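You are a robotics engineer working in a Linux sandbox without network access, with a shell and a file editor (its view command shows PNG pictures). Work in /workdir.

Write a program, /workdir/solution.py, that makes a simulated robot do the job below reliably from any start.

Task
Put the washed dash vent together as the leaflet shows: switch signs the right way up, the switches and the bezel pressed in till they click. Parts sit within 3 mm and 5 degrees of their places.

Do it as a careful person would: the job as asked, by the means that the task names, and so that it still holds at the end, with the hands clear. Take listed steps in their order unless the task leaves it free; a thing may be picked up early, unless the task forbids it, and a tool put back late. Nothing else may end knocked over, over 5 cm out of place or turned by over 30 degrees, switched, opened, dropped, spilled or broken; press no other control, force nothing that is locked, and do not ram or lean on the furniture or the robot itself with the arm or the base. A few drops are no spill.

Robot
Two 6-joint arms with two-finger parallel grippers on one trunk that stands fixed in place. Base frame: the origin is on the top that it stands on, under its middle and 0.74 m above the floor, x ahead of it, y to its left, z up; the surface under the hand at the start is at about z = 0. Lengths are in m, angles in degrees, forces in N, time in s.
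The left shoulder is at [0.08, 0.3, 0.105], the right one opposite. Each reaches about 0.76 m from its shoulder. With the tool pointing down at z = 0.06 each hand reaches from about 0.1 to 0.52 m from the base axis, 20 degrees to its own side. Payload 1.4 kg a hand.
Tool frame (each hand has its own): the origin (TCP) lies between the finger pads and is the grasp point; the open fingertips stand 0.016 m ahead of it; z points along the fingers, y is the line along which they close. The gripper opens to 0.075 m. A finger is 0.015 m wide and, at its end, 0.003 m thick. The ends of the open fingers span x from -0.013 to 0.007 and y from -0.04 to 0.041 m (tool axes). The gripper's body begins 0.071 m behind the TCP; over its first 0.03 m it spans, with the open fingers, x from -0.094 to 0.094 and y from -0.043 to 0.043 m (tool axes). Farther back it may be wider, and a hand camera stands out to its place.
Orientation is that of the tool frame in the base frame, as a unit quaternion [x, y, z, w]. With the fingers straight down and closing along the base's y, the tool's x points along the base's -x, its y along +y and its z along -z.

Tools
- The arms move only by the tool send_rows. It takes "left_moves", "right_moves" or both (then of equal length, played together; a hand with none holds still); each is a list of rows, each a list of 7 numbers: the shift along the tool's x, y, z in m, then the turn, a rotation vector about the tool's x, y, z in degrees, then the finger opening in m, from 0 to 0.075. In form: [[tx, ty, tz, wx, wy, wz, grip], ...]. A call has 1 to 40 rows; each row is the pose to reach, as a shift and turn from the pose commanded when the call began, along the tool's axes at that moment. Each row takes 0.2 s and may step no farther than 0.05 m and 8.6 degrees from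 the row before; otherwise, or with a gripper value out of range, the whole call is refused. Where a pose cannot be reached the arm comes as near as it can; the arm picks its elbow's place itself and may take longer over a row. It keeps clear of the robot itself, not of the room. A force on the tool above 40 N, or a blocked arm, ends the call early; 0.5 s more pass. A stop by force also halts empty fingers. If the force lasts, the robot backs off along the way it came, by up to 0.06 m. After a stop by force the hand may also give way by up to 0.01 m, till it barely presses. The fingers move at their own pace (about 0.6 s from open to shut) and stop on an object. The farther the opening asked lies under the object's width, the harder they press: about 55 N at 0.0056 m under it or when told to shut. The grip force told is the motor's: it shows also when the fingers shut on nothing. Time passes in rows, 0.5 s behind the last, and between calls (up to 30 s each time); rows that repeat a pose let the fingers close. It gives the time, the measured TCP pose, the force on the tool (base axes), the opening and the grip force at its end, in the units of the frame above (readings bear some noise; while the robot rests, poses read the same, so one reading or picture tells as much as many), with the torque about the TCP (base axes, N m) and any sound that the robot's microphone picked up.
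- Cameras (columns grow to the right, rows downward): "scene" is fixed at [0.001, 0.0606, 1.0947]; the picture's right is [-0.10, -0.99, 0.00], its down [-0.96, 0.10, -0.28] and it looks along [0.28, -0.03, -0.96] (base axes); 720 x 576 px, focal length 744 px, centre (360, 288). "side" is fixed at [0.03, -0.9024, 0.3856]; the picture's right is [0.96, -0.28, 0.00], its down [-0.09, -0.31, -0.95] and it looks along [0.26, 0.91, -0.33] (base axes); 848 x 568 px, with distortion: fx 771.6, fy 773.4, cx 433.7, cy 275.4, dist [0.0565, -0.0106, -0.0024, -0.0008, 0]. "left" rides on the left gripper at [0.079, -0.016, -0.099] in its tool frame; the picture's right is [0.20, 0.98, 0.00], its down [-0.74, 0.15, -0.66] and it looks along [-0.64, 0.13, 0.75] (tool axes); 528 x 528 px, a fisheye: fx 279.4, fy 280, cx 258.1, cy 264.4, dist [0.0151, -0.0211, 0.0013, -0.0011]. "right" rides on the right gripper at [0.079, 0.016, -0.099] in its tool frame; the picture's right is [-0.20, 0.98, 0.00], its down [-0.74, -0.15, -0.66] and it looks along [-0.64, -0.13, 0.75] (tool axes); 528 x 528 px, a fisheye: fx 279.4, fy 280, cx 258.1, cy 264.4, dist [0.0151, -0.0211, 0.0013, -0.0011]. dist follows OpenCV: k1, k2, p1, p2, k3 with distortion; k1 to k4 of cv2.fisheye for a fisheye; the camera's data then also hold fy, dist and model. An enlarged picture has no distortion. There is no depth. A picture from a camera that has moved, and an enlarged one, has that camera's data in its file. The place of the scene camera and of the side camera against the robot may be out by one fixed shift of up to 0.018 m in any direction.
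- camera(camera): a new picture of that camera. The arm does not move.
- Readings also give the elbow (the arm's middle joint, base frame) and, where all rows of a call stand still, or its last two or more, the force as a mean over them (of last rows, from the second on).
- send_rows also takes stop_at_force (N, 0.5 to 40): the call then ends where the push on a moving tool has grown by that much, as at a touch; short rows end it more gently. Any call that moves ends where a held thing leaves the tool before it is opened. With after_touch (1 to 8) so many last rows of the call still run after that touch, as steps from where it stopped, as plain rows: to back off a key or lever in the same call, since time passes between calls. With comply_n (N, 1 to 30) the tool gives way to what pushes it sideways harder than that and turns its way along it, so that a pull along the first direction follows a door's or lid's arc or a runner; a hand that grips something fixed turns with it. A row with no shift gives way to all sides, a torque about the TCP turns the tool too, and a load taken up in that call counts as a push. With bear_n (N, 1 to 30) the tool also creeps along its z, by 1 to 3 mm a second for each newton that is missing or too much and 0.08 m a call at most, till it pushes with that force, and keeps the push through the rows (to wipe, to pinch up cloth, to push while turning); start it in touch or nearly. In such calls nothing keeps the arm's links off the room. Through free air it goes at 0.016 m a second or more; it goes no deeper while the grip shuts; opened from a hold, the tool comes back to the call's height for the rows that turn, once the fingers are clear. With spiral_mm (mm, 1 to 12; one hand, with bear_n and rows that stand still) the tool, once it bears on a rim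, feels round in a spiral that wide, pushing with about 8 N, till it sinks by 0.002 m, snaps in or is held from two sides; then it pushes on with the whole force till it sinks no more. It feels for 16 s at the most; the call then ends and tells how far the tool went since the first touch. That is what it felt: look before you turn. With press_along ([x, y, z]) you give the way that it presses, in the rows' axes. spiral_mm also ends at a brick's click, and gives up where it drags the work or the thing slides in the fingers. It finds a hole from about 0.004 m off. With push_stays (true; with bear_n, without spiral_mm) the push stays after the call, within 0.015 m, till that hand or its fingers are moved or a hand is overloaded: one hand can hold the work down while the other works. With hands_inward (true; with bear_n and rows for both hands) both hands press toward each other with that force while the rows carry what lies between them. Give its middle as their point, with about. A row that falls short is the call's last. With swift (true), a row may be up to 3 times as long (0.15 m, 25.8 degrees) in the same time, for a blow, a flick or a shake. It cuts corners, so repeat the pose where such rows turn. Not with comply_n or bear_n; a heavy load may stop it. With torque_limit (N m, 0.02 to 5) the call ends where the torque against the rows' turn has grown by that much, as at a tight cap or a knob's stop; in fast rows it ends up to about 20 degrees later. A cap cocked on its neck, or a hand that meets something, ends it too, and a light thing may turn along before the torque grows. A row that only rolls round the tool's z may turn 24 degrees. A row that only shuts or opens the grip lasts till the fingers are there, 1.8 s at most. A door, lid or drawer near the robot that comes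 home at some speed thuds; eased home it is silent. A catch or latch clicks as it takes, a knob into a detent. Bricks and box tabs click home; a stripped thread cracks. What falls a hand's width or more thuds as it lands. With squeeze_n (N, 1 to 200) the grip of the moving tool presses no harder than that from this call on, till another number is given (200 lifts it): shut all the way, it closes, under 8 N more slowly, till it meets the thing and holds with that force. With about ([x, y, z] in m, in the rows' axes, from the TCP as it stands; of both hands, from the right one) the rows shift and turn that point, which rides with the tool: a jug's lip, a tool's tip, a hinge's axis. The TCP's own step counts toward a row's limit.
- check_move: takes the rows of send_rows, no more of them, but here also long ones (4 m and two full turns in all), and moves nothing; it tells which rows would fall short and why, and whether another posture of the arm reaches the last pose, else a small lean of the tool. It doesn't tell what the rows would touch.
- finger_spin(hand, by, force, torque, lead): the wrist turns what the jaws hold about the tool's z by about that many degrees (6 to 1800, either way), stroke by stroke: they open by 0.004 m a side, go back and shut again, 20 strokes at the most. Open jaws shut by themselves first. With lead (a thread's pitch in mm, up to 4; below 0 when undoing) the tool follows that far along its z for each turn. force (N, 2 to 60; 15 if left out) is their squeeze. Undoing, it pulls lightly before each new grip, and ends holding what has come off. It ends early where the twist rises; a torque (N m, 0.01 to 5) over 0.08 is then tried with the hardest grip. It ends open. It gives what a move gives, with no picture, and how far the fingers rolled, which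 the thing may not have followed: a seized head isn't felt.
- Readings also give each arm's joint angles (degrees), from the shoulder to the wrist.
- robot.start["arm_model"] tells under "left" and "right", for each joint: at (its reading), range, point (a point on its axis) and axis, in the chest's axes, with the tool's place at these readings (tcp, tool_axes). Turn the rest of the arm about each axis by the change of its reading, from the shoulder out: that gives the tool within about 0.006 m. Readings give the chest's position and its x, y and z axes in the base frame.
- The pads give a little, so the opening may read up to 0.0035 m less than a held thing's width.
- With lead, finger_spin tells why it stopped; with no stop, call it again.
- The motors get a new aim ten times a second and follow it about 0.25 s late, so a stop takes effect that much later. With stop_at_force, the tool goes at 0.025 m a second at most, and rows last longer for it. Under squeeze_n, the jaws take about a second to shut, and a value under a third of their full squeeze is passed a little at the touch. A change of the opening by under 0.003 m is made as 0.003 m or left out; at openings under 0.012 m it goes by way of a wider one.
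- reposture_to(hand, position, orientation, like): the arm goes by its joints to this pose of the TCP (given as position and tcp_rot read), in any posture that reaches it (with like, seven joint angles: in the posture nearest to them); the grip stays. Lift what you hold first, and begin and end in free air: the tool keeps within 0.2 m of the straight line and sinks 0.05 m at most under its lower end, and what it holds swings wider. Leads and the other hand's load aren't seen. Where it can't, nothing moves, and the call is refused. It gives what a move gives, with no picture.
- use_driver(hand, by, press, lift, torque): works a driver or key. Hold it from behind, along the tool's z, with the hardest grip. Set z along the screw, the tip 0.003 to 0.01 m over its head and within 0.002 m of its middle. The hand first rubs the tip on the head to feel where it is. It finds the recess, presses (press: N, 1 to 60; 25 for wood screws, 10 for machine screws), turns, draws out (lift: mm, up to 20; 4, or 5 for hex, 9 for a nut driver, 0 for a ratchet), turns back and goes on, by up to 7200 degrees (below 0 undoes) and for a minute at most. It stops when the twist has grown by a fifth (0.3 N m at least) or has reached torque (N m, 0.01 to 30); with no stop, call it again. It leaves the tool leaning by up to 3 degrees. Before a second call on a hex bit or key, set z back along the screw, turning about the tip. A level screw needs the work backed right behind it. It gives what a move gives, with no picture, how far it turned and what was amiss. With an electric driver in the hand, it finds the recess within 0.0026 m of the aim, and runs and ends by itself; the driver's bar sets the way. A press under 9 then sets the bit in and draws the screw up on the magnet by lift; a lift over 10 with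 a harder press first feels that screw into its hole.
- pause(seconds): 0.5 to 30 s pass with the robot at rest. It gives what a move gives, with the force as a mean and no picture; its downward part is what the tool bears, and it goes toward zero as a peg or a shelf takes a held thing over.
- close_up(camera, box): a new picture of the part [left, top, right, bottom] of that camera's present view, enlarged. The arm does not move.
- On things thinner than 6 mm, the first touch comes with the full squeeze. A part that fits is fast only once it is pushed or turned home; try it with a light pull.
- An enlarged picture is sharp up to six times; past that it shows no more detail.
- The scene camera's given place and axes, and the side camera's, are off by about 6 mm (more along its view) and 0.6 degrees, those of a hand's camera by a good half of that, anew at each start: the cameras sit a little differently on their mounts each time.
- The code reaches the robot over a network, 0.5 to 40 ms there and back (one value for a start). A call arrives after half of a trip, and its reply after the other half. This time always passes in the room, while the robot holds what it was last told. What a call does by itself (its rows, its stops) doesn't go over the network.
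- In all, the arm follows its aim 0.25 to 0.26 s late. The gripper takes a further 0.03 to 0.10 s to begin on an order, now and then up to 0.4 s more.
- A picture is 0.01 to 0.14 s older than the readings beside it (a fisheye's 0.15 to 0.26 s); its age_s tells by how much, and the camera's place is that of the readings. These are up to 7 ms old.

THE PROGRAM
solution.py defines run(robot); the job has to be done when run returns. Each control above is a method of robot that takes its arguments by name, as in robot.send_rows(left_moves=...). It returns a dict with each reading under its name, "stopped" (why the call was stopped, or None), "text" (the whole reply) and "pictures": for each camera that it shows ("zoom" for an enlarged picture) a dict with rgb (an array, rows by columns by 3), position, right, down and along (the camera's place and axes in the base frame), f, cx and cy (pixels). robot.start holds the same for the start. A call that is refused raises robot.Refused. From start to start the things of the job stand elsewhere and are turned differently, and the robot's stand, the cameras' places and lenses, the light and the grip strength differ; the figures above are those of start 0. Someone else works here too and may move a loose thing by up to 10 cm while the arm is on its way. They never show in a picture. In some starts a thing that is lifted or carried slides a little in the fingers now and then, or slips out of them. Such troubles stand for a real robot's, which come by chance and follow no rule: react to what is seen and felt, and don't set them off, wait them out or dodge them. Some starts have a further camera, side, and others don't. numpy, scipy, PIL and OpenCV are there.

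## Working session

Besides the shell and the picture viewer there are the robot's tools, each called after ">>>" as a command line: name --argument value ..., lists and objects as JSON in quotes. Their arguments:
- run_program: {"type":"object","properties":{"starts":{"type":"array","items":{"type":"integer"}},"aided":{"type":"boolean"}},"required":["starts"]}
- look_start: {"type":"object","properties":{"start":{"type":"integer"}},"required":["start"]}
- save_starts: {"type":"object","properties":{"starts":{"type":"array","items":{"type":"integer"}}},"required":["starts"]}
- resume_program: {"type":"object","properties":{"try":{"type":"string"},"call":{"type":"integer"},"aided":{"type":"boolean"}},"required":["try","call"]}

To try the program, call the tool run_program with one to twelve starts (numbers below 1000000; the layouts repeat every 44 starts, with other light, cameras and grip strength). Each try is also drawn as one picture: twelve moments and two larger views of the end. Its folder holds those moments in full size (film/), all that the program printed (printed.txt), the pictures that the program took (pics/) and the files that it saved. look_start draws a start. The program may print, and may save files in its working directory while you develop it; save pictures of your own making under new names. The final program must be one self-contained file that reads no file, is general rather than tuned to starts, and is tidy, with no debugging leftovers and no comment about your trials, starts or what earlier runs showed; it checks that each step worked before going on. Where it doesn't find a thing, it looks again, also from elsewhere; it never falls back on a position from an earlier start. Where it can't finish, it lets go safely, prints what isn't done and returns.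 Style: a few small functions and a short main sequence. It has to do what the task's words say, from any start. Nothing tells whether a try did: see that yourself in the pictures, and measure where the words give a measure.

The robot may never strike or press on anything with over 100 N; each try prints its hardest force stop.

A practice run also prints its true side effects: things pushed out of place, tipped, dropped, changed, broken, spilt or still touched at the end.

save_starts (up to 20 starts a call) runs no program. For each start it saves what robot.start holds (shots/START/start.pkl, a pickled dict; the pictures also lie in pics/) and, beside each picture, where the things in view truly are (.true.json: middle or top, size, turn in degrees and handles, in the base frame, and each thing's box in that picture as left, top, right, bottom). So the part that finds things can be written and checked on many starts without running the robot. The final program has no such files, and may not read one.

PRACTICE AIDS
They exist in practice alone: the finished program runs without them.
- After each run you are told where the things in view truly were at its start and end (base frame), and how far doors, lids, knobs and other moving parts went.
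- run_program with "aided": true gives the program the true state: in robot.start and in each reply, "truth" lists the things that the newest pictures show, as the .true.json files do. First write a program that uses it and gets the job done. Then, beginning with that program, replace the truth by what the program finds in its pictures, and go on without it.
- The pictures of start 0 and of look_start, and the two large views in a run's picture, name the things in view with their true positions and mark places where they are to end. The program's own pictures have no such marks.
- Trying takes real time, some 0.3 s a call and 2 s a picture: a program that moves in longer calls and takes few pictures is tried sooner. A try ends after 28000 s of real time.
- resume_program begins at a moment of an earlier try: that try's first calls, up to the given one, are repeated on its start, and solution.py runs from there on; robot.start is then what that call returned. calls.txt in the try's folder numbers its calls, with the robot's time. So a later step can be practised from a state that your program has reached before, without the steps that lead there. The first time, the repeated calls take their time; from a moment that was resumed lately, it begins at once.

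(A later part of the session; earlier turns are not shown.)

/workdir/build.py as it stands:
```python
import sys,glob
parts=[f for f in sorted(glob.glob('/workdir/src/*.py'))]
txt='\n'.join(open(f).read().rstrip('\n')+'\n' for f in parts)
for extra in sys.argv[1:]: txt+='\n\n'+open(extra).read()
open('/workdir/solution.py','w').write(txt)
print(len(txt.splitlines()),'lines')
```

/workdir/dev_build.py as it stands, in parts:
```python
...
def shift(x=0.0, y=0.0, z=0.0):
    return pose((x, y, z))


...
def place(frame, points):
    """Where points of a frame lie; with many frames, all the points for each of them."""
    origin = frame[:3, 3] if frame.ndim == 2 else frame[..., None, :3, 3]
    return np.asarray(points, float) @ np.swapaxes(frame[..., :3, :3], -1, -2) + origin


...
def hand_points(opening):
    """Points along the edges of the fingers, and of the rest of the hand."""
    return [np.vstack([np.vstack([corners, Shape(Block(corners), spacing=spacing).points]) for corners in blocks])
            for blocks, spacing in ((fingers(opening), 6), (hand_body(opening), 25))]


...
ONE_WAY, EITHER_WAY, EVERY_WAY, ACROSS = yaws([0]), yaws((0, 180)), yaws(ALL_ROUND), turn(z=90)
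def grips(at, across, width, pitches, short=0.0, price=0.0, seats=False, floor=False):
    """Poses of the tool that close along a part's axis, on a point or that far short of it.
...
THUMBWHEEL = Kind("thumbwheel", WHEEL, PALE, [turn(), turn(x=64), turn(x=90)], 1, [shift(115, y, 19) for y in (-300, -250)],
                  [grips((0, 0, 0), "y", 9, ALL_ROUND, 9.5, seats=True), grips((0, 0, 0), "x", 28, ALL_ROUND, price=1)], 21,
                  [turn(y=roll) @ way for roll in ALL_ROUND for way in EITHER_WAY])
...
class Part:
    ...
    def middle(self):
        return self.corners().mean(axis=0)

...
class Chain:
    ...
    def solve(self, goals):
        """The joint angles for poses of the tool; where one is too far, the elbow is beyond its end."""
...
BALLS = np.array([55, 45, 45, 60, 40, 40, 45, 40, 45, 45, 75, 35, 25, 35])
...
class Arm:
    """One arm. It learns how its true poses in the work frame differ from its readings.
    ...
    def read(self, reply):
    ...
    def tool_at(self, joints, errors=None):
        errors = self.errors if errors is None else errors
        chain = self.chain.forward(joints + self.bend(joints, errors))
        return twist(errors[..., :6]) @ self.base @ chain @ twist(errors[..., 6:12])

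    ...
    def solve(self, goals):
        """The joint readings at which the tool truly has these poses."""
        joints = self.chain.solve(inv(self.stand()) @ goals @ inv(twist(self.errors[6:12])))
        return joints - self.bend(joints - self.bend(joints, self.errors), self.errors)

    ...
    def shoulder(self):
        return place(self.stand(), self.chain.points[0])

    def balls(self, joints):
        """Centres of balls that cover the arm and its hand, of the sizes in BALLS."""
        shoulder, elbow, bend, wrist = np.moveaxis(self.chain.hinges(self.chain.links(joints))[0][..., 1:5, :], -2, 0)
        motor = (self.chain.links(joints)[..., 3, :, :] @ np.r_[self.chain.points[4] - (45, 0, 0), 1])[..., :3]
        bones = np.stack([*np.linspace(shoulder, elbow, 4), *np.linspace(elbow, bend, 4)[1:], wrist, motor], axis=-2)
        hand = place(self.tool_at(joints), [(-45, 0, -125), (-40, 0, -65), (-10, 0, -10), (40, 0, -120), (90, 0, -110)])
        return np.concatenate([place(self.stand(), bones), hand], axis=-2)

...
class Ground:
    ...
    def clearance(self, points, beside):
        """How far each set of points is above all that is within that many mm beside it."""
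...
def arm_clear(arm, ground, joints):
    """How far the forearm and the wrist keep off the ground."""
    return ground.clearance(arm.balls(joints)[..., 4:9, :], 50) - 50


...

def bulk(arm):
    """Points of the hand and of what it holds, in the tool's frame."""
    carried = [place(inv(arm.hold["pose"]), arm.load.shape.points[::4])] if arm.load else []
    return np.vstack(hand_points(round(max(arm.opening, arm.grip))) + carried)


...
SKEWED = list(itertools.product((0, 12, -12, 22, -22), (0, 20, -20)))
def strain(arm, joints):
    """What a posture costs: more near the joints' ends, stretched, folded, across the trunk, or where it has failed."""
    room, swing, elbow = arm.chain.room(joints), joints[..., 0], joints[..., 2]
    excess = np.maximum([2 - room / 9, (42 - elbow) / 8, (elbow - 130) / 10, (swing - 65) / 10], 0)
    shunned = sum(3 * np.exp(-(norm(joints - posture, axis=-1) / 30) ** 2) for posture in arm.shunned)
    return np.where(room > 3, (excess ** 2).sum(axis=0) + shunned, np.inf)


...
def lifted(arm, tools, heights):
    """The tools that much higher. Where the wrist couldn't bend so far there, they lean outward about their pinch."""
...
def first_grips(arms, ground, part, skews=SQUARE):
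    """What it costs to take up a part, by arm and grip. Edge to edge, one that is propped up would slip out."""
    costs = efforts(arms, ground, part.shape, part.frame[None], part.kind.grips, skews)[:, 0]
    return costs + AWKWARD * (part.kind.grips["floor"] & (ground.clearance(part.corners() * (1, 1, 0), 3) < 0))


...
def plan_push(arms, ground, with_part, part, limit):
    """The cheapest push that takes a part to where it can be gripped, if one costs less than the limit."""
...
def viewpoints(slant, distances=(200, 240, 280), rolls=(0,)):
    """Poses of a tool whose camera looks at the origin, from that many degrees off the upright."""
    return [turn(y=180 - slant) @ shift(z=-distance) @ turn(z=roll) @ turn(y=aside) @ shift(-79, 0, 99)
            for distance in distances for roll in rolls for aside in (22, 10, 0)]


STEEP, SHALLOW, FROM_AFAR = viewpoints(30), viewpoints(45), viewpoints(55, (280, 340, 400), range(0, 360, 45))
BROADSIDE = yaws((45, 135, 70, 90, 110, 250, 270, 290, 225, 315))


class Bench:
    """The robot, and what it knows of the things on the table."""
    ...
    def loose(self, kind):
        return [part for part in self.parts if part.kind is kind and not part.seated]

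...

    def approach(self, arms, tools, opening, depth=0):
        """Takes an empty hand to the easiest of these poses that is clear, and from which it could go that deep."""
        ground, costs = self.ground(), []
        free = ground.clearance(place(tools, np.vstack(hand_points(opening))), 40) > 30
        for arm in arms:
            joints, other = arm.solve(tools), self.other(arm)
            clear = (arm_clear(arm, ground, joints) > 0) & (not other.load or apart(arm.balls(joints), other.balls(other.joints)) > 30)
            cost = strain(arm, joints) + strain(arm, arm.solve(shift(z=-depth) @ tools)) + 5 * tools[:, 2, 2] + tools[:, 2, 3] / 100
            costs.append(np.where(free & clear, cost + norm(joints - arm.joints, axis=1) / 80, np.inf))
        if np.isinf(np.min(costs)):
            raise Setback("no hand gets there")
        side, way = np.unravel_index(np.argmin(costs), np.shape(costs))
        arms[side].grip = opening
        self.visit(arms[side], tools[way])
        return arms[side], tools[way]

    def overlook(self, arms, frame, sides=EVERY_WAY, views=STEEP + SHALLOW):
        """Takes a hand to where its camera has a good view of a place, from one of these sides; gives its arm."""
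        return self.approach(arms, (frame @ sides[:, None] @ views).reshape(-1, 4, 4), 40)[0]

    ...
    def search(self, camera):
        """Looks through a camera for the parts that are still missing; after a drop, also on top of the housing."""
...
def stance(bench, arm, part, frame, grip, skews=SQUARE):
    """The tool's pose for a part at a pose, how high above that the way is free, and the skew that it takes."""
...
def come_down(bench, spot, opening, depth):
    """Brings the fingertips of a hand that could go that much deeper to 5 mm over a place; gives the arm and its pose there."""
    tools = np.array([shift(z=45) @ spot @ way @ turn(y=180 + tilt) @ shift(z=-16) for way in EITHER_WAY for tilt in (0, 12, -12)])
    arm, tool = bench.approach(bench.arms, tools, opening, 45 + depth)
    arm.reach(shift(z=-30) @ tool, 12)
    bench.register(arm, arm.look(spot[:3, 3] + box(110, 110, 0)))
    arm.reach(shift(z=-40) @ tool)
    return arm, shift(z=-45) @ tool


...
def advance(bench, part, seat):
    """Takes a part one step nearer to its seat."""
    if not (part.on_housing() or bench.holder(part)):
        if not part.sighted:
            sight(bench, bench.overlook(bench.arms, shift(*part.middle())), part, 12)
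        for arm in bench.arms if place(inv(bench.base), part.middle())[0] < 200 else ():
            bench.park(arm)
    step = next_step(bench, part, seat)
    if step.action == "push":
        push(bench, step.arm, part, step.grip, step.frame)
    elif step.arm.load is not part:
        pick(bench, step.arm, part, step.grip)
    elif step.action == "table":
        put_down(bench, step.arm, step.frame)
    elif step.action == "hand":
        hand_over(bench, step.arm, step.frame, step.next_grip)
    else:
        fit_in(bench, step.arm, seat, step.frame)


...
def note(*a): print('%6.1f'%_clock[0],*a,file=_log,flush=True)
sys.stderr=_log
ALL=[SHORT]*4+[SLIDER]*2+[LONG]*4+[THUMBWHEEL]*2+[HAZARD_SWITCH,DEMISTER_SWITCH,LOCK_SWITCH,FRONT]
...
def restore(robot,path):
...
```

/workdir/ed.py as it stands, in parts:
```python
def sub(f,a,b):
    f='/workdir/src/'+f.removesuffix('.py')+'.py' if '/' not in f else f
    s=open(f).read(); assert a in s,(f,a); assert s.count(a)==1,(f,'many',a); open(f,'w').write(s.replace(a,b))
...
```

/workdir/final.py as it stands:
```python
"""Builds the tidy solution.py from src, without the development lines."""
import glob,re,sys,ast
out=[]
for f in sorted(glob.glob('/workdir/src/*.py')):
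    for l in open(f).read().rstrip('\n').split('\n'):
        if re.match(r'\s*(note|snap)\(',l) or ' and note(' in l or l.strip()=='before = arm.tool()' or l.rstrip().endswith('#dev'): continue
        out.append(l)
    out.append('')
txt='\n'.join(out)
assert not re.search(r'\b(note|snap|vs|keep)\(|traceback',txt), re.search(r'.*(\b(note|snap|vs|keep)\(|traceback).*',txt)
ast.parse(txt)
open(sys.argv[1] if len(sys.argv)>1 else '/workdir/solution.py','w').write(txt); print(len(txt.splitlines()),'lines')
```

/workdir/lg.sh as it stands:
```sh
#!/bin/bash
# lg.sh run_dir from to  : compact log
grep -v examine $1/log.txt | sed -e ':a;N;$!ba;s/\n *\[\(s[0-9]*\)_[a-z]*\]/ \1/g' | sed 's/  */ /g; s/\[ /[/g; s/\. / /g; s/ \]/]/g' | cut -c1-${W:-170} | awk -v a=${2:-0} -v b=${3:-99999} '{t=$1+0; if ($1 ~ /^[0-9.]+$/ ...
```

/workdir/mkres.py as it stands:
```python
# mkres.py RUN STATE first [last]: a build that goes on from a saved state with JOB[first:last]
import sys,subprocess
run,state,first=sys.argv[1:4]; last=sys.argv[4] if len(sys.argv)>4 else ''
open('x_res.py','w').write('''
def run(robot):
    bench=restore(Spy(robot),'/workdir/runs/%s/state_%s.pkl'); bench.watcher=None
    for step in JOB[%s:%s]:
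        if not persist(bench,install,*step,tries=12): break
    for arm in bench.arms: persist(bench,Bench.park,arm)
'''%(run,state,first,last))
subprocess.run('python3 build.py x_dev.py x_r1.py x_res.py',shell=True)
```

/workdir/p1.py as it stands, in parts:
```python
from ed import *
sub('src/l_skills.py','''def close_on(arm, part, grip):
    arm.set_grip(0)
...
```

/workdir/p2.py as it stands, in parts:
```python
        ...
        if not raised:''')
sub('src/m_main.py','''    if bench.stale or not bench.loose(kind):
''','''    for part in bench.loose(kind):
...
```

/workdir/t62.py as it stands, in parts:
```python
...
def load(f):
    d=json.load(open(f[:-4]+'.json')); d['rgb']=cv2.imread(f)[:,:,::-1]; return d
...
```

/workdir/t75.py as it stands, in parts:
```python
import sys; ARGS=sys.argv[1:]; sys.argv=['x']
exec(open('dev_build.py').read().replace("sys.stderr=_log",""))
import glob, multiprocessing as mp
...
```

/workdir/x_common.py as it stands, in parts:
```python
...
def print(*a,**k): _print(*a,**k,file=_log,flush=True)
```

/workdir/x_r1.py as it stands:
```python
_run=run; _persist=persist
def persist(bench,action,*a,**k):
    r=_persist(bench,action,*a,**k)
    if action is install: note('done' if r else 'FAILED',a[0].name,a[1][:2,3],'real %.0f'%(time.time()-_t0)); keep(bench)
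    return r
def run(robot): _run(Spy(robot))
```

View /workdir/v/a.png

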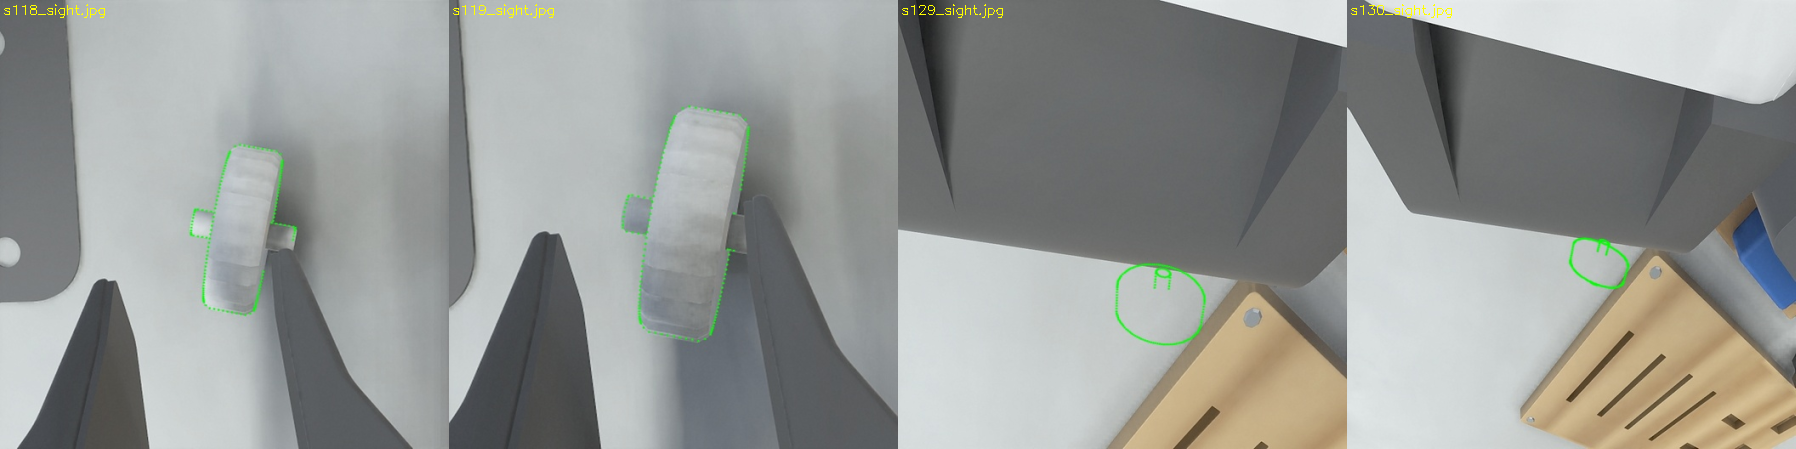

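View /workdir/runs/067_start129/film.png

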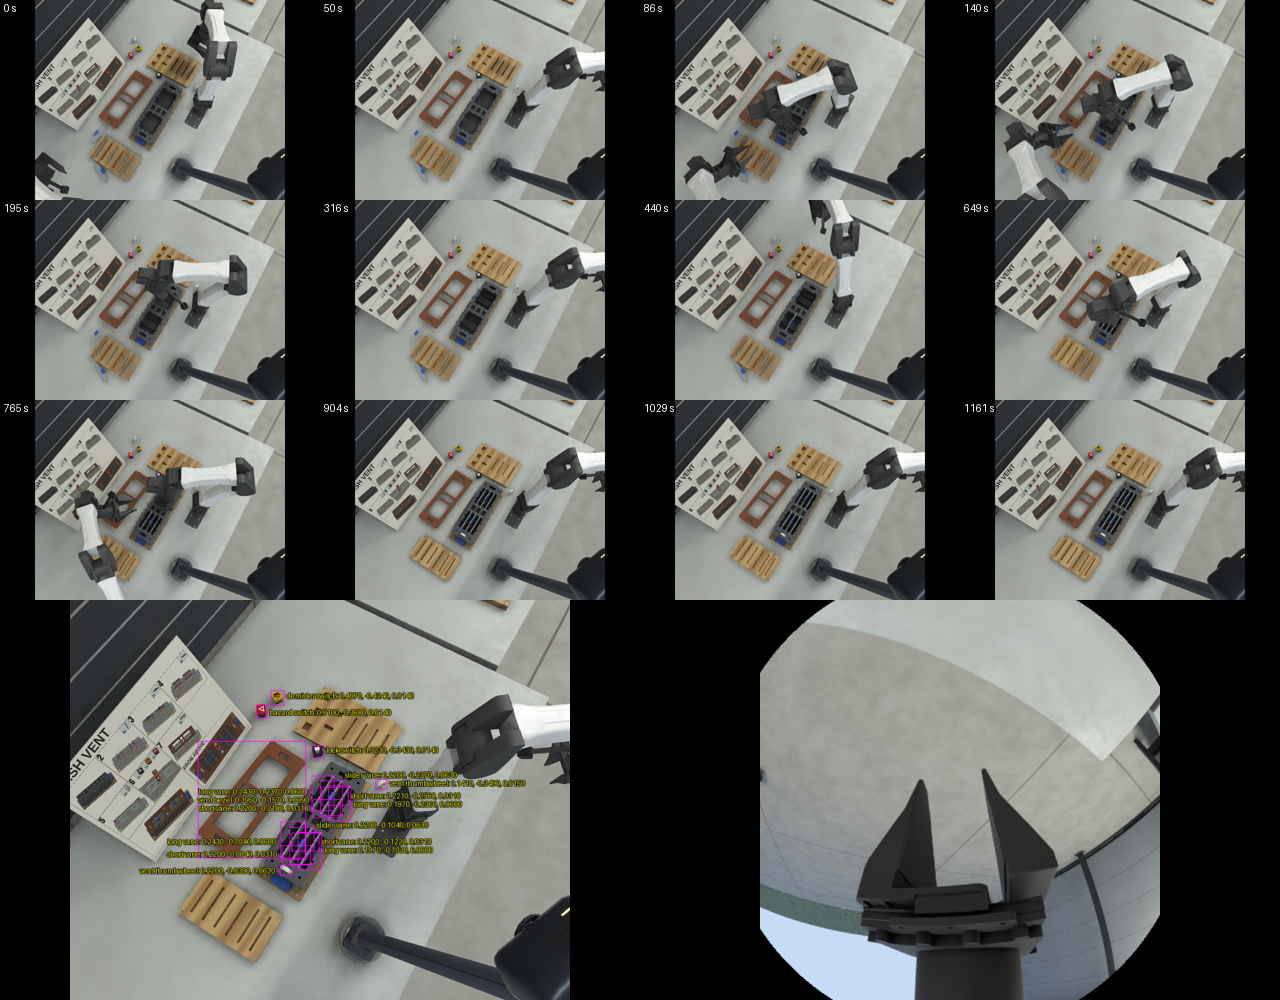

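```bash
cd /workdir && python3 build.py x_dev.py x_r1.py >/dev/null; cp solution.py dev_build.py; grep -n "TRUNK" -A8 src/c_parts.py | head -40; cat > t78.py <<'E'
import sys; ARGS=sys.argv[1:]; sys.argv=['x']
exec(open('dev_build.py').read().replace("sys.stderr=_log",""))
class R: start={}; Refused=Exception
def note(*a): print(*a)
Arm.meets_body=lambda s,j:False
bench=restore(R(),'runs/067_start129/state_5086.pkl')
for a in bench.arms: a.shunned=[]; print(a.side,a.shoulder(),a.joints,a.chain.limits.T)
part=bench.loose(THUMBWHEEL)[0]; print(part.frame)
ground=bench.ground(part)
st=first_grips(bench.arms,ground,part,SKEWED)
for k,a in enumerate(bench.arms):
    for w in np.argsort(st[k])[:5]:
        if np.isfinite(st[k,w]):
            tool,lift,skew=stance(bench,a,part,part.frame,part.kind.grips[w],SKEWED)
            print(a.side,w,'%.1f'%st[k,w],part.kind.grips[w]['width'],tool[:3,2]*10,lift,skew,a.solve(tool),a.solve(lifted(a,tool,lift)))
s=plan_push(bench.arms,ground,bench.ground(),part,np.inf)
print(s and (s.arm.side,s.frame[:3,3]))
for name,views in (('steep',STEEP),('shallow',SHALLOW),('afar',FROM_AFAR),('v15',viewpoints(15,(200,240,280,340),range(0,360,45))),('v30',viewpoints(30,(200,240,280,340),range(0,360,45)))):
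    tools=(shift(*part.middle())@EVERY_WAY[:,None]@views).reshape(-1,4,4); g=bench.ground()
    free = g.clearance(place(tools, np.vstack(hand_points(40))), 40) > 30
    for a in bench.arms:
        j=a.solve(tools); c=np.where(free&(arm_clear(a,g,j)>0),strain(a,j),np.inf)
        print(name,a.side,len(tools),free.sum(),np.isfinite(c).sum(),np.sort(c)[:4], (tools[c.argmin()]@a.mount)[:3,3], j[c.argmin()])
E
python3 t78.py
```

```text
36:TRUNK = Shape(unseen(box((-300, -10), 44, (0, 1000))),
37-              *(unseen([(x, y, z) for x, y in circle(*ring) for z in (0, top)])
38-                for *ring, top in ((0, 0, 52, 50), (0, 0, 40, 110), (60, 300, 40, 150), (60, -300, 40, 150))),
39-              *(unseen(box((24, 96), (y - 100, y + 100), (0, 2))) for y in (300, -300)))
40-LEAFLET = Shape(Plate(oblong(150, 0, 300, 423), [], 0, -3), spacing=4)
41-LEANING = turn(y=-60)
42-LEAFLET_STAND = Shape(*(unseen(box((x - 3, 200), 425, (0, 12 + min(x + 10, 150) * 1.74))) for x in range(0, 150, 10)))
43-
44-
left [-144.7  471.4   61.8] [ 72.9  -2.4  93.9  64.   78.4 -22.8] [[-148.  -88.    2.  -88.    2. -118.]
 [ 173.  118.  175.   88.  178.  118.]]
right [-157.  -131.5   60.3] [-140.2    9.3   80.8   79.5   90.1    0.1] [[-148.  -88.    2.  -88.    2. -118.]
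 [ 173.  118.  175.   88.  178.  118.]]
[[   0.4   -0.9    0.   -78.2]
 [   0.9    0.4    0.  -180.9]
 [  -0.    -0.     1.    15. ]
 [   0.     0.     0.     1. ]]
right 65 4.7 9.0 [ 2.7  5.7 -7.7] 49.909287147787204 (0, 0) [-85.    5.7 141.5  67.9  74.5  24.7] [-84.7  -2.1 135.4  81.6  74.4  24.9]
right 67 6.1 9.0 [ 0.5  4.9 -8.7] 49.909287147787204 (0, 20) [-69.   -0.5 139.5  67.8  80.6  23.4] [-68.7  -6.6 132.1  81.2  80.5  23.7]
right 69 7.1 9.0 [-0.3  3.8 -9.2] 49.909287147787204 (12, 0) [-67.   -9.7 142.3  69.1  86.4  49.1] [-66.7 -14.5 133.7  82.5  86.2  49.4]
right 71 7.3 9.0 [-1.1  2.4 -9.7] 49.909287147787204 (12, 0) [-57.9 -17.6 143.6  69.2  91.5  58. ] [-57.6 -21.1 134.   82.2  91.4  58.3]
right 1 7.7 9.0 [-1.9  0.8 -9.8] 49.909287147787204 (12, 0) [-46.5 -23.4 144.5  70.   97.8  68.9] [-46.2 -25.8 134.2  82.7  97.7  69.2]
  pushes 1440 [44.6  inf  inf  inf  inf  inf  inf  inf  inf  inf]
  pushes 1440 [44.6  inf  inf  inf  inf  inf  inf  inf  inf  inf]
('right', array([ 0., 40.,  0.]))
steep left 324 61 0 [inf inf inf inf] [-178.3 -196.4  187. ] [ 82.3 102.7 -57.5 129.1  96.3  83.7]
steep right 324 61 0 [inf inf inf inf] [-182.2 -162.3  190.2] [-26.9 -39.5 134.6  78.6  89.  -27.4]
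shallow left 324 122 0 [inf inf inf inf] [-219.5 -196.4  155.2] [ 88.2 102.9 -57.5 129.2 111.5  89.4]
shallow right 324 122 0 [inf inf inf inf] [-224.  -162.3  157.3] [-59.  -54.1 138.9  83.6  73.5 -57.8]
afar left 2592 1547 134 [0. 0. 0. 0.] [ 96.2  43.5 200.2] [ 63.5  25.5  67.3  52.5  40.2 -95.8]
afar right 2592 1547 0 [inf inf inf inf] [-312.  -162.3  175.7] [-146.3  -32.4  126.6  112.9   75.9 -151. ]
v15 left 3456 1934 0 [inf inf inf inf] [-130.4 -196.4  207.1] [ 76.7 104.2 -57.5 130.4  81.5  78.1]
v15 right 3456 1934 210 [0.1 0.1 0.1 0.1] [-117.4 -136.8  209.7] [-30.  -31.4 124.4  72.6  92.4  -0.8]
v30 left 3456 1734 28 [0.1 0.2 0.3 0.4] [-39.9 -25.4 314. ] [ 62.   33.2  54.2  63.4  70.8 102.8]
v30 right 3456 1734 52 [0.5 0.6 0.6 0.7] [-138.5 -245.3  198.3] [-94.5   5.2 120.   76.3  72.5  -3.8]
```

```bash
cd /workdir && cat > t79.py <<'E'
import glob,re,collections
S=collections.defaultdict(lambda:[0,0,[]])
for f in sorted(glob.glob('runs/0[4-6]*/log.txt')):
    n=int(f[5:8])
    if n<50: continue
    cur=None
    for l in open(f):
        m=re.search(r'pick (\w+ ?\w*) (left|right) \[(.*?)\] width (\S+) tool z \[(.*?)\] \((.*?), (.*?)\)',l)
        if m: cur=(m[1].strip(),m[4],abs(int(m[6])),abs(int(m[7]))); t=l[:7]; continue
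        if cur and ' closed ' in l: S[cur][0]+=1; last=cur; cur=None; lastt=t; continue
        if 'missed the' in l and 'SETBACK' in l: S[last][1]+=1; S[last][2].append(f[5:-8]+':'+lastt.strip())
        if 'hand over' in l: last=('handover','',0,0); S[last][0]+=1
for k in sorted(S): print(k,S[k][0],S[k][1],S[k][2][:5])
E
python3 t79.py
```

```text
('bezel', '46.0', 0, 0) 47 0 []
('demister switch', '24.0', 0, 0) 16 0 []
('demister switch', '26.0', 0, 0) 60 0 []
('demister switch', '26.0', 12, 0) 5 0 []
('handover', '', 0, 0) 117 1 ['061_start87:484.8']
('hazard switch', '24.0', 0, 0) 5 0 []
('hazard switch', '26.0', 0, 0) 53 0 []
('hazard switch', '26.0', 12, 0) 4 0 []
('lock switch', '24.0', 0, 0) 3 0 []
('lock switch', '26.0', 0, 0) 56 0 []
('lock switch', '26.0', 12, 0) 3 0 []
('long vane', '4.0', 0, 0) 194 2 ['063_start120:2198.5', '063_start120:2233.1']
('long vane', '4.0', 12, 0) 1 1 ['063_start120:1699.3']
('short vane', '23.0', 0, 0) 1 1 ['063_start120:570.2']
('short vane', '4.0', 0, 0) 195 2 ['052_start114:246.3', '063_start120:477.5']
('short vane', '4.0', 0, 20) 1 1 ['063_start130:730.8']
('short vane', '4.0', 12, 0) 11 1 ['063_start120:718.8']
('slider vane', '25.0', 0, 0) 102 6 ['052_start118:636.5', '052_start118:745.0', '052_start118:847.5', '052_start118:887.9', '055_start118:415.8']
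('slider vane', '31.5', 0, 0) 1 0 []
('slider vane', '8.0', 0, 0) 17 3 ['063_start130:1140.0', '067_start130:605.3', '067_start130:629.4']
('thumbwheel', '28.0', 0, 0) 7 0 []
('thumbwheel', '28.0', 0, 20) 1 0 []
('thumbwheel', '28.0', 12, 0) 1 0 []
('thumbwheel', '9.0', 0, 0) 67 2 ['052_start91:939.5', '063_start175:811.1']
('thumbwheel', '9.0', 0, 20) 4 1 ['067_start129:802.9']
('thumbwheel', '9.0', 12, 0) 16 0 []
('thumbwheel', '9.0', 12, 20) 2 0 []
('thumbwheel', '9.0', 22, 0) 1 0 []
('thumbwheel', '9.0', 22, 20) 2 0 []
```

```bash
cd /workdir && cat ed.py && python3 - <<'E'
from ed import *
import re
def rep(f,a,b):
    s=open(f).read(); assert s.count(a)==1,(f,a,s.count(a)); open(f,'w').write(s.replace(a,b))
rep('src/j_bench.py','''STEEP, SHALLOW, FROM_AFAR = viewpoints(30), viewpoints(45), viewpoints(55, (280, 340, 400), range(0, 360, 45))
''','''STEEP, SHALLOW, FROM_AFAR = viewpoints(30), viewpoints(45), viewpoints(55, (280, 340, 400), range(0, 360, 45))
ANYHOW = STEEP + SHALLOW + viewpoints(25, (220, 300), range(45, 360, 45))
''')
rep('src/j_bench.py','''    def approach(self, arms, tools, opening, depth=0):
        """Takes an empty hand to the easiest of these poses that is clear, and from which it could go that deep."""
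''','''    def approach(self, arms, spot, tools, opening, depth=0):
        """Takes an empty hand to the easiest of these poses that is clear, shows a spot, and lets it go that much deeper."""
''')
rep('src/j_bench.py','''            costs.append(np.where(free & clear, cost + norm(joints - arm.joints, axis=1) / 80, np.inf))
''','''            cost += norm(joints - arm.joints, axis=1) / 80 + 6 * out_of_view(arm, ground, joints, spot)
            costs.append(np.where(free & clear, cost, np.inf))
''')
rep('src/j_bench.py','''return self.approach(arms, (frame @ sides''','''return self.approach(arms, frame[:3, 3], (frame @ sides''')
rep('src/l_skills.py','''bench.approach(bench.arms, tools, opening''','''bench.approach(bench.arms, spot[:3, 3], tools, opening''')
rep('src/g_ground.py','''def bulk(arm):''','''def out_of_view(arm, ground, joints, spot):
    """Whether in these postures the ground or the upper arm hides a spot from the hand's camera."""
    rays = np.linspace(spot, (arm.tool_at(joints) @ arm.mount)[:, :3, 3], 16, axis=1)[:, 4:]
    upper_arm = norm(rays[:, :, None] - arm.balls(joints)[:, None, :4], axis=-1) - BALLS[:4]
    return np.minimum(ground.clearance(rays, 3), upper_arm.min(axis=(1, 2)) - 10) < 0


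def bulk(arm):''')
rep('src/m_main.py','''bench.overlook(bench.arms, shift(*part.middle())), part, 12)''','''bench.overlook(bench.arms, shift(*part.middle()), views=ANYHOW), part, 12)''')
E
python3 build.py x_dev.py x_r1.py >/dev/null; cp solution.py dev_build.py
cat > t80.py <<'E'
import sys; ARGS=sys.argv[1:]; sys.argv=['x']
exec(open('dev_build.py').read().replace("sys.stderr=_log",""))
import glob
class R: start={}; Refused=Exception
def note(*a): print(*a)
Arm.meets_body=lambda s,j:False
bench=restore(R(),'runs/067_start129/state_4901.pkl')
for a in bench.arms: a.shunned=[]
arm=bench.arms[1]
s=pickle.load(open('runs/067_start129/s129_sight.pkl','rb'))
j=arm.solve(inv(s['back'])@inv(arm.mount)); spot=s['guess'][:3,3]
print('s129',inv(s['back'])[:3,3],j,spot,out_of_view(arm,bench.ground(),j[None],spot))
rays = np.linspace(spot, (arm.tool_at(j[None]) @ arm.mount)[:, :3, 3], 16, axis=1)[:, 4:]
print((norm(rays[:, :, None] - arm.balls(j[None])[:, None, :4], axis=-1) - BALLS[:4]).min(axis=2), bench.ground().clearance(rays[0][:,None],3))
got=[]
Bench.visit=lambda s,arm,tool: got.append((arm,tool))
for spot in [(-91,-217,15),(-78,-181,15),(-80,-90,15),(-100,0,15),(-150,100,15),(327,-296,15),(100,-173,15),(0,400,5),(-200,-300,5),(200,-480,5),(300,400,5),(-100,470,5)]:
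    for views in (STEEP+SHALLOW,ANYHOW):
        t=time.time()
        try:
            bench.overlook(bench.arms,shift(*spot),views=views); a,tool=got[-1]
            print(spot,a.side,(tool@a.mount)[:3,3]-spot,tool[:3,2],a.solve(tool),out_of_view(a,bench.ground(),a.solve(tool)[None],np.array(spot)),'%.1fs'%(time.time()-t))
        except Setback as e: print(spot,e)
E
python3 t80.py
```

```text
def sub(f,a,b):
    f='/workdir/src/'+f.removesuffix('.py')+'.py' if '/' not in f else f
    s=open(f).read(); assert a in s,(f,a); assert s.count(a)==1,(f,'many',a); open(f,'w').write(s.replace(a,b))
def between(f,a,b,new):
    f='/workdir/src/'+f.removesuffix('.py')+'.py' if '/' not in f else f
    s=open(f).read(); i=s.index(a); j=s.index(b,i) if b else len(s); open(f,'w').write(s[:i]+new+s[j:])
s129 [-173.5 -124.1  224.6] [-57.1 -49.4 120.5  79.6  84.3 -15.8] [ -91.3 -216.7   14.9] [ True]
[[  8.2  -5.1 -16.1 -22.4 -21.2 -13.2  -1.3  12.4  17.6  17.8  22.1  29.8]] [ 70.8  84.8  98.8 110.7 -23.3  -9.3   4.7  18.7  32.6  46.6  60.6  74.6]
(-91, -217, 15) right [-83.4  94.2 208.2] [ 0.4 -0.3 -0.9] [-57.  -49.4 121.   79.9  84.2 -15.9] [ True] 0.1s
(-91, -217, 15) right [ 34.5 105.5 193.8] [-0.1 -0.4 -0.9] [ -3.   -7.2 115.2  80.1 116.1  17.9] [False] 0.3s
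(-78, -181, 15) no hand gets there
(-78, -181, 15) right [-63.8 -49.  208.4] [ 0.4  0.2 -0.9] [-101.2   -3.2  119.5   80.3   74.8    0.7] [False] 0.2s
(-80, -90, 15) left [ 85.3 178.7 196.9] [-0.4 -0.6 -0.7] [ 70.3  34.9  46.6  60.7  56.  -37.8] [False] 0.1s
(-80, -90, 15) left [ 49.8 105.5 275.6] [-0.1 -0.4 -0.9] [57.7 33.8 55.5 70.2 69.  87.3] [False] 0.2s
(-100, 0, 15) right [-105.6    0.2  175.2] [ 0.1  0.  -1. ] [ 61.5 -28.6 129.8  73.5  97.1  50.6] [False] 0.1s
(-100, 0, 15) right [-105.6    0.2  175.2] [ 0.1  0.  -1. ] [ 61.5 -28.6 129.8  73.5  97.1  50.6] [False] 0.2s
(-150, 100, 15) right [  97.7 -145.3  170.6] [-0.3  0.3 -0.9] [ 69.7 -23.5 121.9  69.6  71.2 -58.7] [False] 0.1s
(-150, 100, 15) right [ 14.4 -84.6 206.9] [-0.2  0.2 -0.9] [ 66.   -4.4 107.6  68.6  73.4   0.2] [False] 0.2s
(327, -296, 15) right [-130.7   67.3  142.3] [ 0.4 -0.1 -0.9] [-17.8  37.3  62.   57.6  92.9   1.3] [False] 0.1s
(327, -296, 15) right [-130.7   67.3  142.3] [ 0.4 -0.1 -0.9] [-17.8  37.3  62.   57.6  92.9   1.3] [False] 0.2s
(100, -173, 15) right [-99.2  36.4 175.2] [ 0.1 -0.  -1. ] [ -8.6  -0.7 110.   63.1  92.3   0.8] [False] 0.1s
(100, -173, 15) right [-99.2  36.4 175.2] [ 0.1 -0.  -1. ] [ -8.6  -0.7 110.   63.1  92.3   0.8] [False] 0.2s
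(0, 400, 5) right [ -18.6 -202.4  198.9] [ 0.   0.4 -0.9] [ 69.6  37.2  49.8  70.5  83.  -19.1] [False] 0.1s
(0, 400, 5) right [-80.4 -29.2 207.6] [-0.   0.3 -1. ] [66.2 47.2 44.3 71.  83.6 78.5] [False] 0.3s
(-200, -300, 5) right [-67.7  81.1 175.2] [ 0.1 -0.1 -1. ] [-98.6 -21.6 127.7  69.2  86.7 -59.1] [False] 0.1s
(-200, -300, 5) right [ 69.2  78.7 197.2] [-0.3 -0.3 -0.9] [-31.6 -11.3 129.3  70.8 116.6 -25.4] [False] 0.3s
(200, -480, 5) right [-99.7 108.  142.3] [ 0.3 -0.3 -0.9] [-43.8  33.6  69.7  53.4  91.   -4.4] [False] 0.1s
(200, -480, 5) right [-99.7 108.  142.3] [ 0.3 -0.3 -0.9] [-43.8  33.6  69.7  53.4  91.   -4.4] [False] 0.2s
(300, 400, 5) left [-130.1   57.3  140.2] [ 0.3 -0.2 -0.9] [  5.8  23.2  85.1  47.   80.2 -20.9] [False] 0.1s
(300, 400, 5) left [-83.2 -11.5 202.9] [ 0.2 -0.3 -1. ] [-4.  35.6 64.6 68.3 73.3 40.2] [False] 0.2s
(-100, 470, 5) no hand gets there
(-100, 470, 5) right [ 37.2 -71.4 208.4] [-0.1  0.4 -0.9] [65.3 46.9 52.4 61.1 73.4 92.9] [False] 0.2s
```

```bash
cd /workdir && python3 - <<'E'
from ed import *
sub('j_bench','ANYHOW = STEEP + SHALLOW + viewpoints(25, (220, 300), range(45, 360, 45))','ANYHOW = SHALLOW + viewpoints(30, (200, 240, 300), range(0, 360, 45))')
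E
python3 build.py x_dev.py x_r1.py >/dev/null; cp solution.py dev_build.py; python3 t80.py | awk 'NR>2 && NR%2==0'; python3 mkres.py 067_start129 4901 11 15; sed -n 4899,4903p runs/067_start129/calls.txt | cut -c1-200
```

```text
(-91, -217, 15) right [-70.6 -53.  183.3] [ 0.4  0.2 -0.9] [-103.8    9.7  114.5   77.    72.3   -3.1] [False] 0.4s
(-78, -181, 15) right [-60.4 -64.4 183.3] [ 0.4  0.3 -0.9] [-94.4   5.3 119.9  76.4  72.5  -3.7] [False] 0.3s
(-80, -90, 15) left [ 18.1 104.5 214.6] [-0.1 -0.5 -0.9] [62.9 43.4 47.1 60.  71.  58.7] [False] 0.3s
(-100, 0, 15) right [-105.6    0.2  175.2] [ 0.1  0.  -1. ] [ 61.5 -28.6 129.8  73.5  97.1  50.6] [False] 0.3s
(-150, 100, 15) right [ 47.4 -80.5 181.4] [-0.3  0.2 -0.9] [ 67.9   1.2 106.7  67.6  67.4 -18.8] [False] 0.3s
(327, -296, 15) right [-130.7   67.3  142.3] [ 0.4 -0.1 -0.9] [-17.8  37.3  62.   57.6  92.9   1.3] [False] 0.3s
(100, -173, 15) right [-99.2  36.4 175.2] [ 0.1 -0.  -1. ] [ -8.6  -0.7 110.   63.1  92.3   0.8] [False] 0.3s
(0, 400, 5) right [-80.  -47.7 182.2] [ 0.   0.4 -0.9] [65.6 45.8 51.5 62.4 82.7 67.6] [False] 0.3s
(-200, -300, 5) right [-67.7  81.1 175.2] [ 0.1 -0.1 -1. ] [-98.6 -21.6 127.7  69.2  86.7 -59.1] [False] 0.3s
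(200, -480, 5) right [-93.7  67.3 169. ] [ 0.1 -0.3 -0.9] [-32.2  41.1  60.3  63.6 107.6 -45.7] [False] 0.3s
(300, 400, 5) left [-91.1   4.4 177.6] [ 0.2 -0.3 -0.9] [-4.3 36.3 67.8 62.4 71.  29.8] [False] 0.3s
(-100, 470, 5) right [ 39.9 -78.7 183.3] [-0.2  0.5 -0.9] [64.7 44.  66.1 46.7 69.8 93.6] [False] 0.3s
2126 lines
4899 877.6 s send_rows
4900 877.6 s camera
4901 877.8 s close_up
4902 882.3 s send_rows
4903 882.3 s camera
```

>>> resume_program --try "067_start129" --call 4901 --aided true

```text
start 129: the program ran to its end; ended at 1160 s after 708 calls; force stops 0; side effects: none; picture: runs/068_start129/film.png
truly, at the start (base frame, m): short vane middle [0.19, -0.445, 0.016], turned -90.0 degrees; short vane middle [0.222, -0.445, 0.016], turned -90.0 degrees; short vane middle [0.254, -0.445, 0.016], turned -90.0 degrees; short vane middle [0.286, -0.445, 0.016], turned -90.0 degrees; long vane middle [0.2, 0.105, 0.017], turned -90.0 degrees; long vane middle [0.232, 0.105, 0.017], turned -90.0 degrees; long vane middle [0.296, 0.105, 0.017], turned -90.0 degrees; long vane middle [0.36, 0.105, 0.017], turned -90.0 degrees; slider vane middle [0.298, 0.191, 0.004], turned -22.0 degrees; slider vane middle [0.413, 0.06, 0.004], turned 84.0 degrees; vent thumbwheel middle [0.129, -0.387, 0.015], turned -12.0 degrees; vent thumbwheel middle [0.547, -0.466, 0.015], turned -166.0 degrees; hazard switch middle [0.51, -0.368, 0.014], turned -51.0 degrees; demister switch middle [0.497, -0.424, 0.014], turned -118.0 degrees; lock switch middle [0.323, -0.343, 0.014], turned 42.0 degrees; vent bezel middle [0.395, -0.157, 0.009], turned 87.0 degrees
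truly, at the end (base frame, m): short vane middle [0.22, -0.084, 0.031], turned 0.0 degrees; short vane middle [0.22, -0.218, 0.031], turned 0.0 degrees; short vane middle [0.221, -0.256, 0.031], turned 0.0 degrees; short vane middle [0.22, -0.122, 0.031], turned 0.0 degrees; long vane middle [0.243, -0.237, 0.06], turned -90.0 degrees; long vane middle [0.197, -0.236, 0.06], turned -90.0 degrees; long vane middle [0.197, -0.103, 0.06], turned -90.0 degrees; long vane middle [0.243, -0.104, 0.06], turned -90.0 degrees; slider vane middle [0.22, -0.237, 0.063], turned 90.0 degrees; slider vane middle [0.22, -0.104, 0.063], turned 90.0 degrees; vent thumbwheel middle [0.22, -0.301, 0.062], turned 89.0 degrees; vent thumbwheel middle [0.22, -0.039, 0.062], turned -90.0 degrees; hazard switch middle [0.247, -0.17, 0.066], turned -90.0 degrees; demister switch middle [0.22, -0.17, 0.066], turned -90.0 degrees; lock switch middle [0.193, -0.17, 0.066], turned -89.0 degrees; vent bezel middle [0.395, -0.157, 0.009], turned 87.0 degrees
setback: the thumbwheel is not where it was
```

```bash
cd /workdir; W=170 ./lg.sh runs/068_start129 870 1030 | grep -v reach | head -60
```

```text
 884.0 locate right 0.96 0.94 500 [-0.7 -0.3 -0.5 -0 -0.2 -0]
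 884.0 sight any 0.13 0.06 first 0.12 0.09
 884.0 sight thumbwheel 0.12 0.09 185 [-0.9 7.7 0 0.2 0.4 -3.6] TRUE [-79 -179 15.] err [-13.2 -30 -0] tilt 152/2 yaw -26 s001
 884.0 sight any 0.28 0.16 first 0.23 0.18
 884.0 sight thumbwheel 0.23 0.18 171 [7.7 16.2 0 -0.2 0 9.1] TRUE [-79 -179 15.] err [-4.6 -21.5 -0] tilt 152/1 yaw -26 s002
 884.0 SETBACK Setback('the thumbwheel is not where it was') [('install', 1973), ('advance', 1936), ('sight', 1566), ('sight', 1569)]
 889.7 survey [('beze', 175, 14, 17, 0.82), ('haza', 291, -198, 28, 0.86), ('demi', 278, -254, 28, 0.82), ('lock', 103, -173, 28, 0.82), ('thum', -79, -179, 15, 0.67)]
 899.0 short None [-118 3.8 125 77.1 82.8 19.4] [-116.4 3.2 127.1 76.7 81.8 20.6]
 899.0 locate right 0.80 0.76 242 [0.3 2.4 0.6 -0.4 -0.1 -0.3]
 899.0 sight any 0.80 0.74 first 0.79 0.74
 899.0 sight thumbwheel 0.79 0.74 189 [2.6 -0.9 -0.2 -0 -0 0.2] TRUE [-79 -179 15.] err [2.7 -1.2 -0.3] tilt 152/1 yaw -26 s003
 902.3 pick thumbwheel right [-76.3 -180.2 14.7] width 9.0 tool z [-1.6 3.4 -9.3] (12, 20)
 908.6 locate right 0.91 0.90 500 [-0.7 -0.2 0.2 0.1 -0.1 0.1]
 908.6 sight thumbwheel 0.73 0.68 179 [-3 0.8 -0.4 0.6 0.4 -0] TRUE [-79 -179 15.] err [-0.3 -0.4 -0.5] tilt 152/1 yaw -26 s004
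 910.4 sight thumbwheel 0.74 0.70 149 [0.2 0.2 -0.2 0.1 -1.1 0.1] TRUE [-79 -179 15.] err [-0.1 -0.1 -0.3] tilt 152/0 yaw -26 s005
 913.8 closed 8.0 of 9.0
 916.2 hold wider 0.86 0.81 54 first 0.68 0.62
 916.2 hold 0.68 0.62 90 [1.1 0.2 -0.6 0.4 1.7 0] op 8.0 TRUE [-80 -179 64.] err [0.7 0.6 1] tilt 147/12 yaw -6 s006
 916.2 seat thumbwheel right [0 -131 83.] tool z [2.4 0.1 -9.7]
 921.1 locate right 0.90 0.86 500 [-0.1 0 -0.2 -0.1 0 0.2]
 921.1 register 0.93 401 [0.2 -0.2 0.2 -0 0 0]
 921.1 hold 0.91 0.82 83 [-0 0.2 -0.1 0.1 0.1 -0.4] op 8.0 TRUE [2 -132 114.] err [-0.7 0.6 0.3] tilt 179/0 yaw 89 s007
 921.1 aim off [1.3 -0.4 31.3 -0.4 0.2 -0.4]
 928.9 register 0.94 358 [0.1 0 0 -0 0 -0.1]
 928.9 hold 0.92 0.87 85 [0 0 -0.1 0 0 -0.2] op 8.0 TRUE [1 -132 90.] err [-0.6 0.7 1] tilt 178/0 yaw 90 s008
 928.9 aim off [0.4 -0.3 8 -0.2 -0.1 0.2]
 930.9 register 0.94 318 [-0.3 -0.2 -0 0 -0 -0]
 930.9 hold 0.82 0.79 85 [0 0.1 -0.1 0.5 0.1 -0.2] op 8.0 TRUE [0 -131 76.] err [-0.6 0.4 1] tilt 178/0 yaw 89 s009
 930.9 aim off [-0.6 0.4 -6 -0.4 -0.1 -0.1]
 932.2 short None [-0.5 -29.4 133.1 62.8 91 -0.2] [-1.2 -28.4 136.3 59.5 90.3 -1.2]
 932.2 register 0.92 312 [0.1 0.3 -0 -0.1 0 -0.1]
 932.2 hold 0.84 0.79 49 [-0 -0 -0.1 -0.5 -0 -0] op 8.0 TRUE [-1 -131 71.] err [-0.6 0.5 0.8] tilt 178/0 yaw 89 s010
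 932.2 aim off [-1.6 0.5 9.8 0.2 0.1 -0.1]
 939.4 locate right 0.93 0.91 500 [0.3 0 -0.4 -0 0.1 -0.1]
 939.4 register 0.94 399 [0 -0 0.1 0 -0 -0]
 939.4 inspect thumbwheel seat 0.90 0.84 85 [0.4 0.3 -0.4 -0.5 0 -0.2] TRUE [0 -131 62.] err [0 0 0.] tilt 169/0 yaw 89 s011
 939.4 done thumbwheel [0 -131.] real 955
 939.4 state 5107
 942.5 locate right 0.98 0.97 347 [0.2 0.2 -0.2 -0 -0 -0]
 942.5 guises 0.79 | 0.79 0.18 0.59 0.18
 942.5 guises 0.79 | 0.79 0.19 0.59 0.18
 942.5 sight any 0.83 0.75 first 0.83 0.75
 942.5 sight hazard switch 0.83 0.75 404 [-0.2 0.2 0.1 -0.3 0.3 -0.3] TRUE [290 -198 14.] err [0.5 0.4 0.4] tilt 0/0 yaw -51 s012
 942.5 pick hazard switch right [290.6 -197.7 28.3] width 26.0 tool z [3.9 3.1 -8.7] (0, 0)
 949.2 locate right 0.84 0.72 30 [-0 0 0 0 0 -0.]
 949.2 guises 0.79 | 0.81 0.19 0.59 0.22
 949.2 sight hazard switch 0.82 0.76 441 [0.1 0.7 -0.3 -0.8 0.2 -0.4] TRUE [290 -198 14.] err [0.7 0.9 -0.2] tilt 0/0 yaw -51 s013
 952.8 guises 0.83 | 0.83 0.30 0.63 0.30
 952.8 sight hazard switch 0.85 0.82 450 [0.2 -0.9 0.1 0.2 -0 0.5] TRUE [290 -198 14.] err [0.8 0.1 0.2] tilt 0/0 yaw -51 s014
 957.2 closed 25.1 of 26.0
 959.9 guises 0.77 | 0.78 0.28 0.56 0.29
 959.9 hold 0.81 0.74 283 [-0.5 -0.1 0.5 0.4 0.1 0.1] op 25.1 TRUE [291 -199 58.] err [-0.2 -0.4 -0.5] tilt 1/0 yaw -51 s015
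 959.9 seat hazard switch right [27 0 96.] tool z [5 0.1 -8.7]
 963.4 locate right 0.88 0.84 500 [0.2 -0.2 -0 0.1 0 -0]
 963.4 register 0.96 500 [0.1 0.1 0.1 0 0 0]
 963.4 guises 0.78 | 0.78 0.31 0.55 0.29
 963.4 hold 0.80 0.76 280 [-0.1 0 -0 0.1 -0.1 0.1] op 25.1 TRUE [31 1 112.] err [-0.2 0 0.6] tilt 1/0 yaw -90 s016
 963.4 aim off [3.9 1 30.6 0.2 0.4 -0.1]
 973.2 register 0.95 500 [0.4 0.6 -0.1 -0.1 0.1 -0.1]
 973.2 guises 0.79 | 0.79 0.42 0.54 0.37
```

```bash
cd /workdir && python3 final.py; wc -l solution.py; python3 -m pyflakes solution.py 2>&1 | head; grep -n "note(\|snap(\|vs(\|traceback\|open(" solution.py | head; awk 'length>140' solution.py | wc -l; sed -n 1,30p solution.py; cp -r src bak/src_069; cp solution.py bak/final_069.py
```

```text
1992 lines
1992 solution.py
python3.13: No module named pyflakes
0
"""Assembles the dash vent as its leaflet shows.

Lengths are in mm and angles in degrees; a pose is a 4 x 4 matrix. Parts are found by fitting their
edges in pictures. The hand cameras guide every grasp and every placing, and check each result.
"""
import contextlib
import functools
import itertools

import cv2
import numpy as np
from numpy.linalg import inv, norm
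from scipy.spatial import ConvexHull
from scipy.spatial.transform import Rotation


# ---------------------------------------------------------------- poses

def pose(origin=(0, 0, 0), axes=np.eye(3)):
    result = np.zeros(np.broadcast_shapes(np.shape(origin)[:-1], np.shape(axes)[:-2]) + (4, 4))
    result[..., :3, :3], result[..., :3, 3], result[..., 3, 3] = axes, origin, 1
    return result


def rotation(vectors):
    """The matrices of rotation vectors."""
    return Rotation.from_rotvec(np.radians(vectors).reshape(-1, 3)).as_matrix().reshape(np.shape(vectors) + (3,))


def shift(x=0.0, y=0.0, z=0.0):
```

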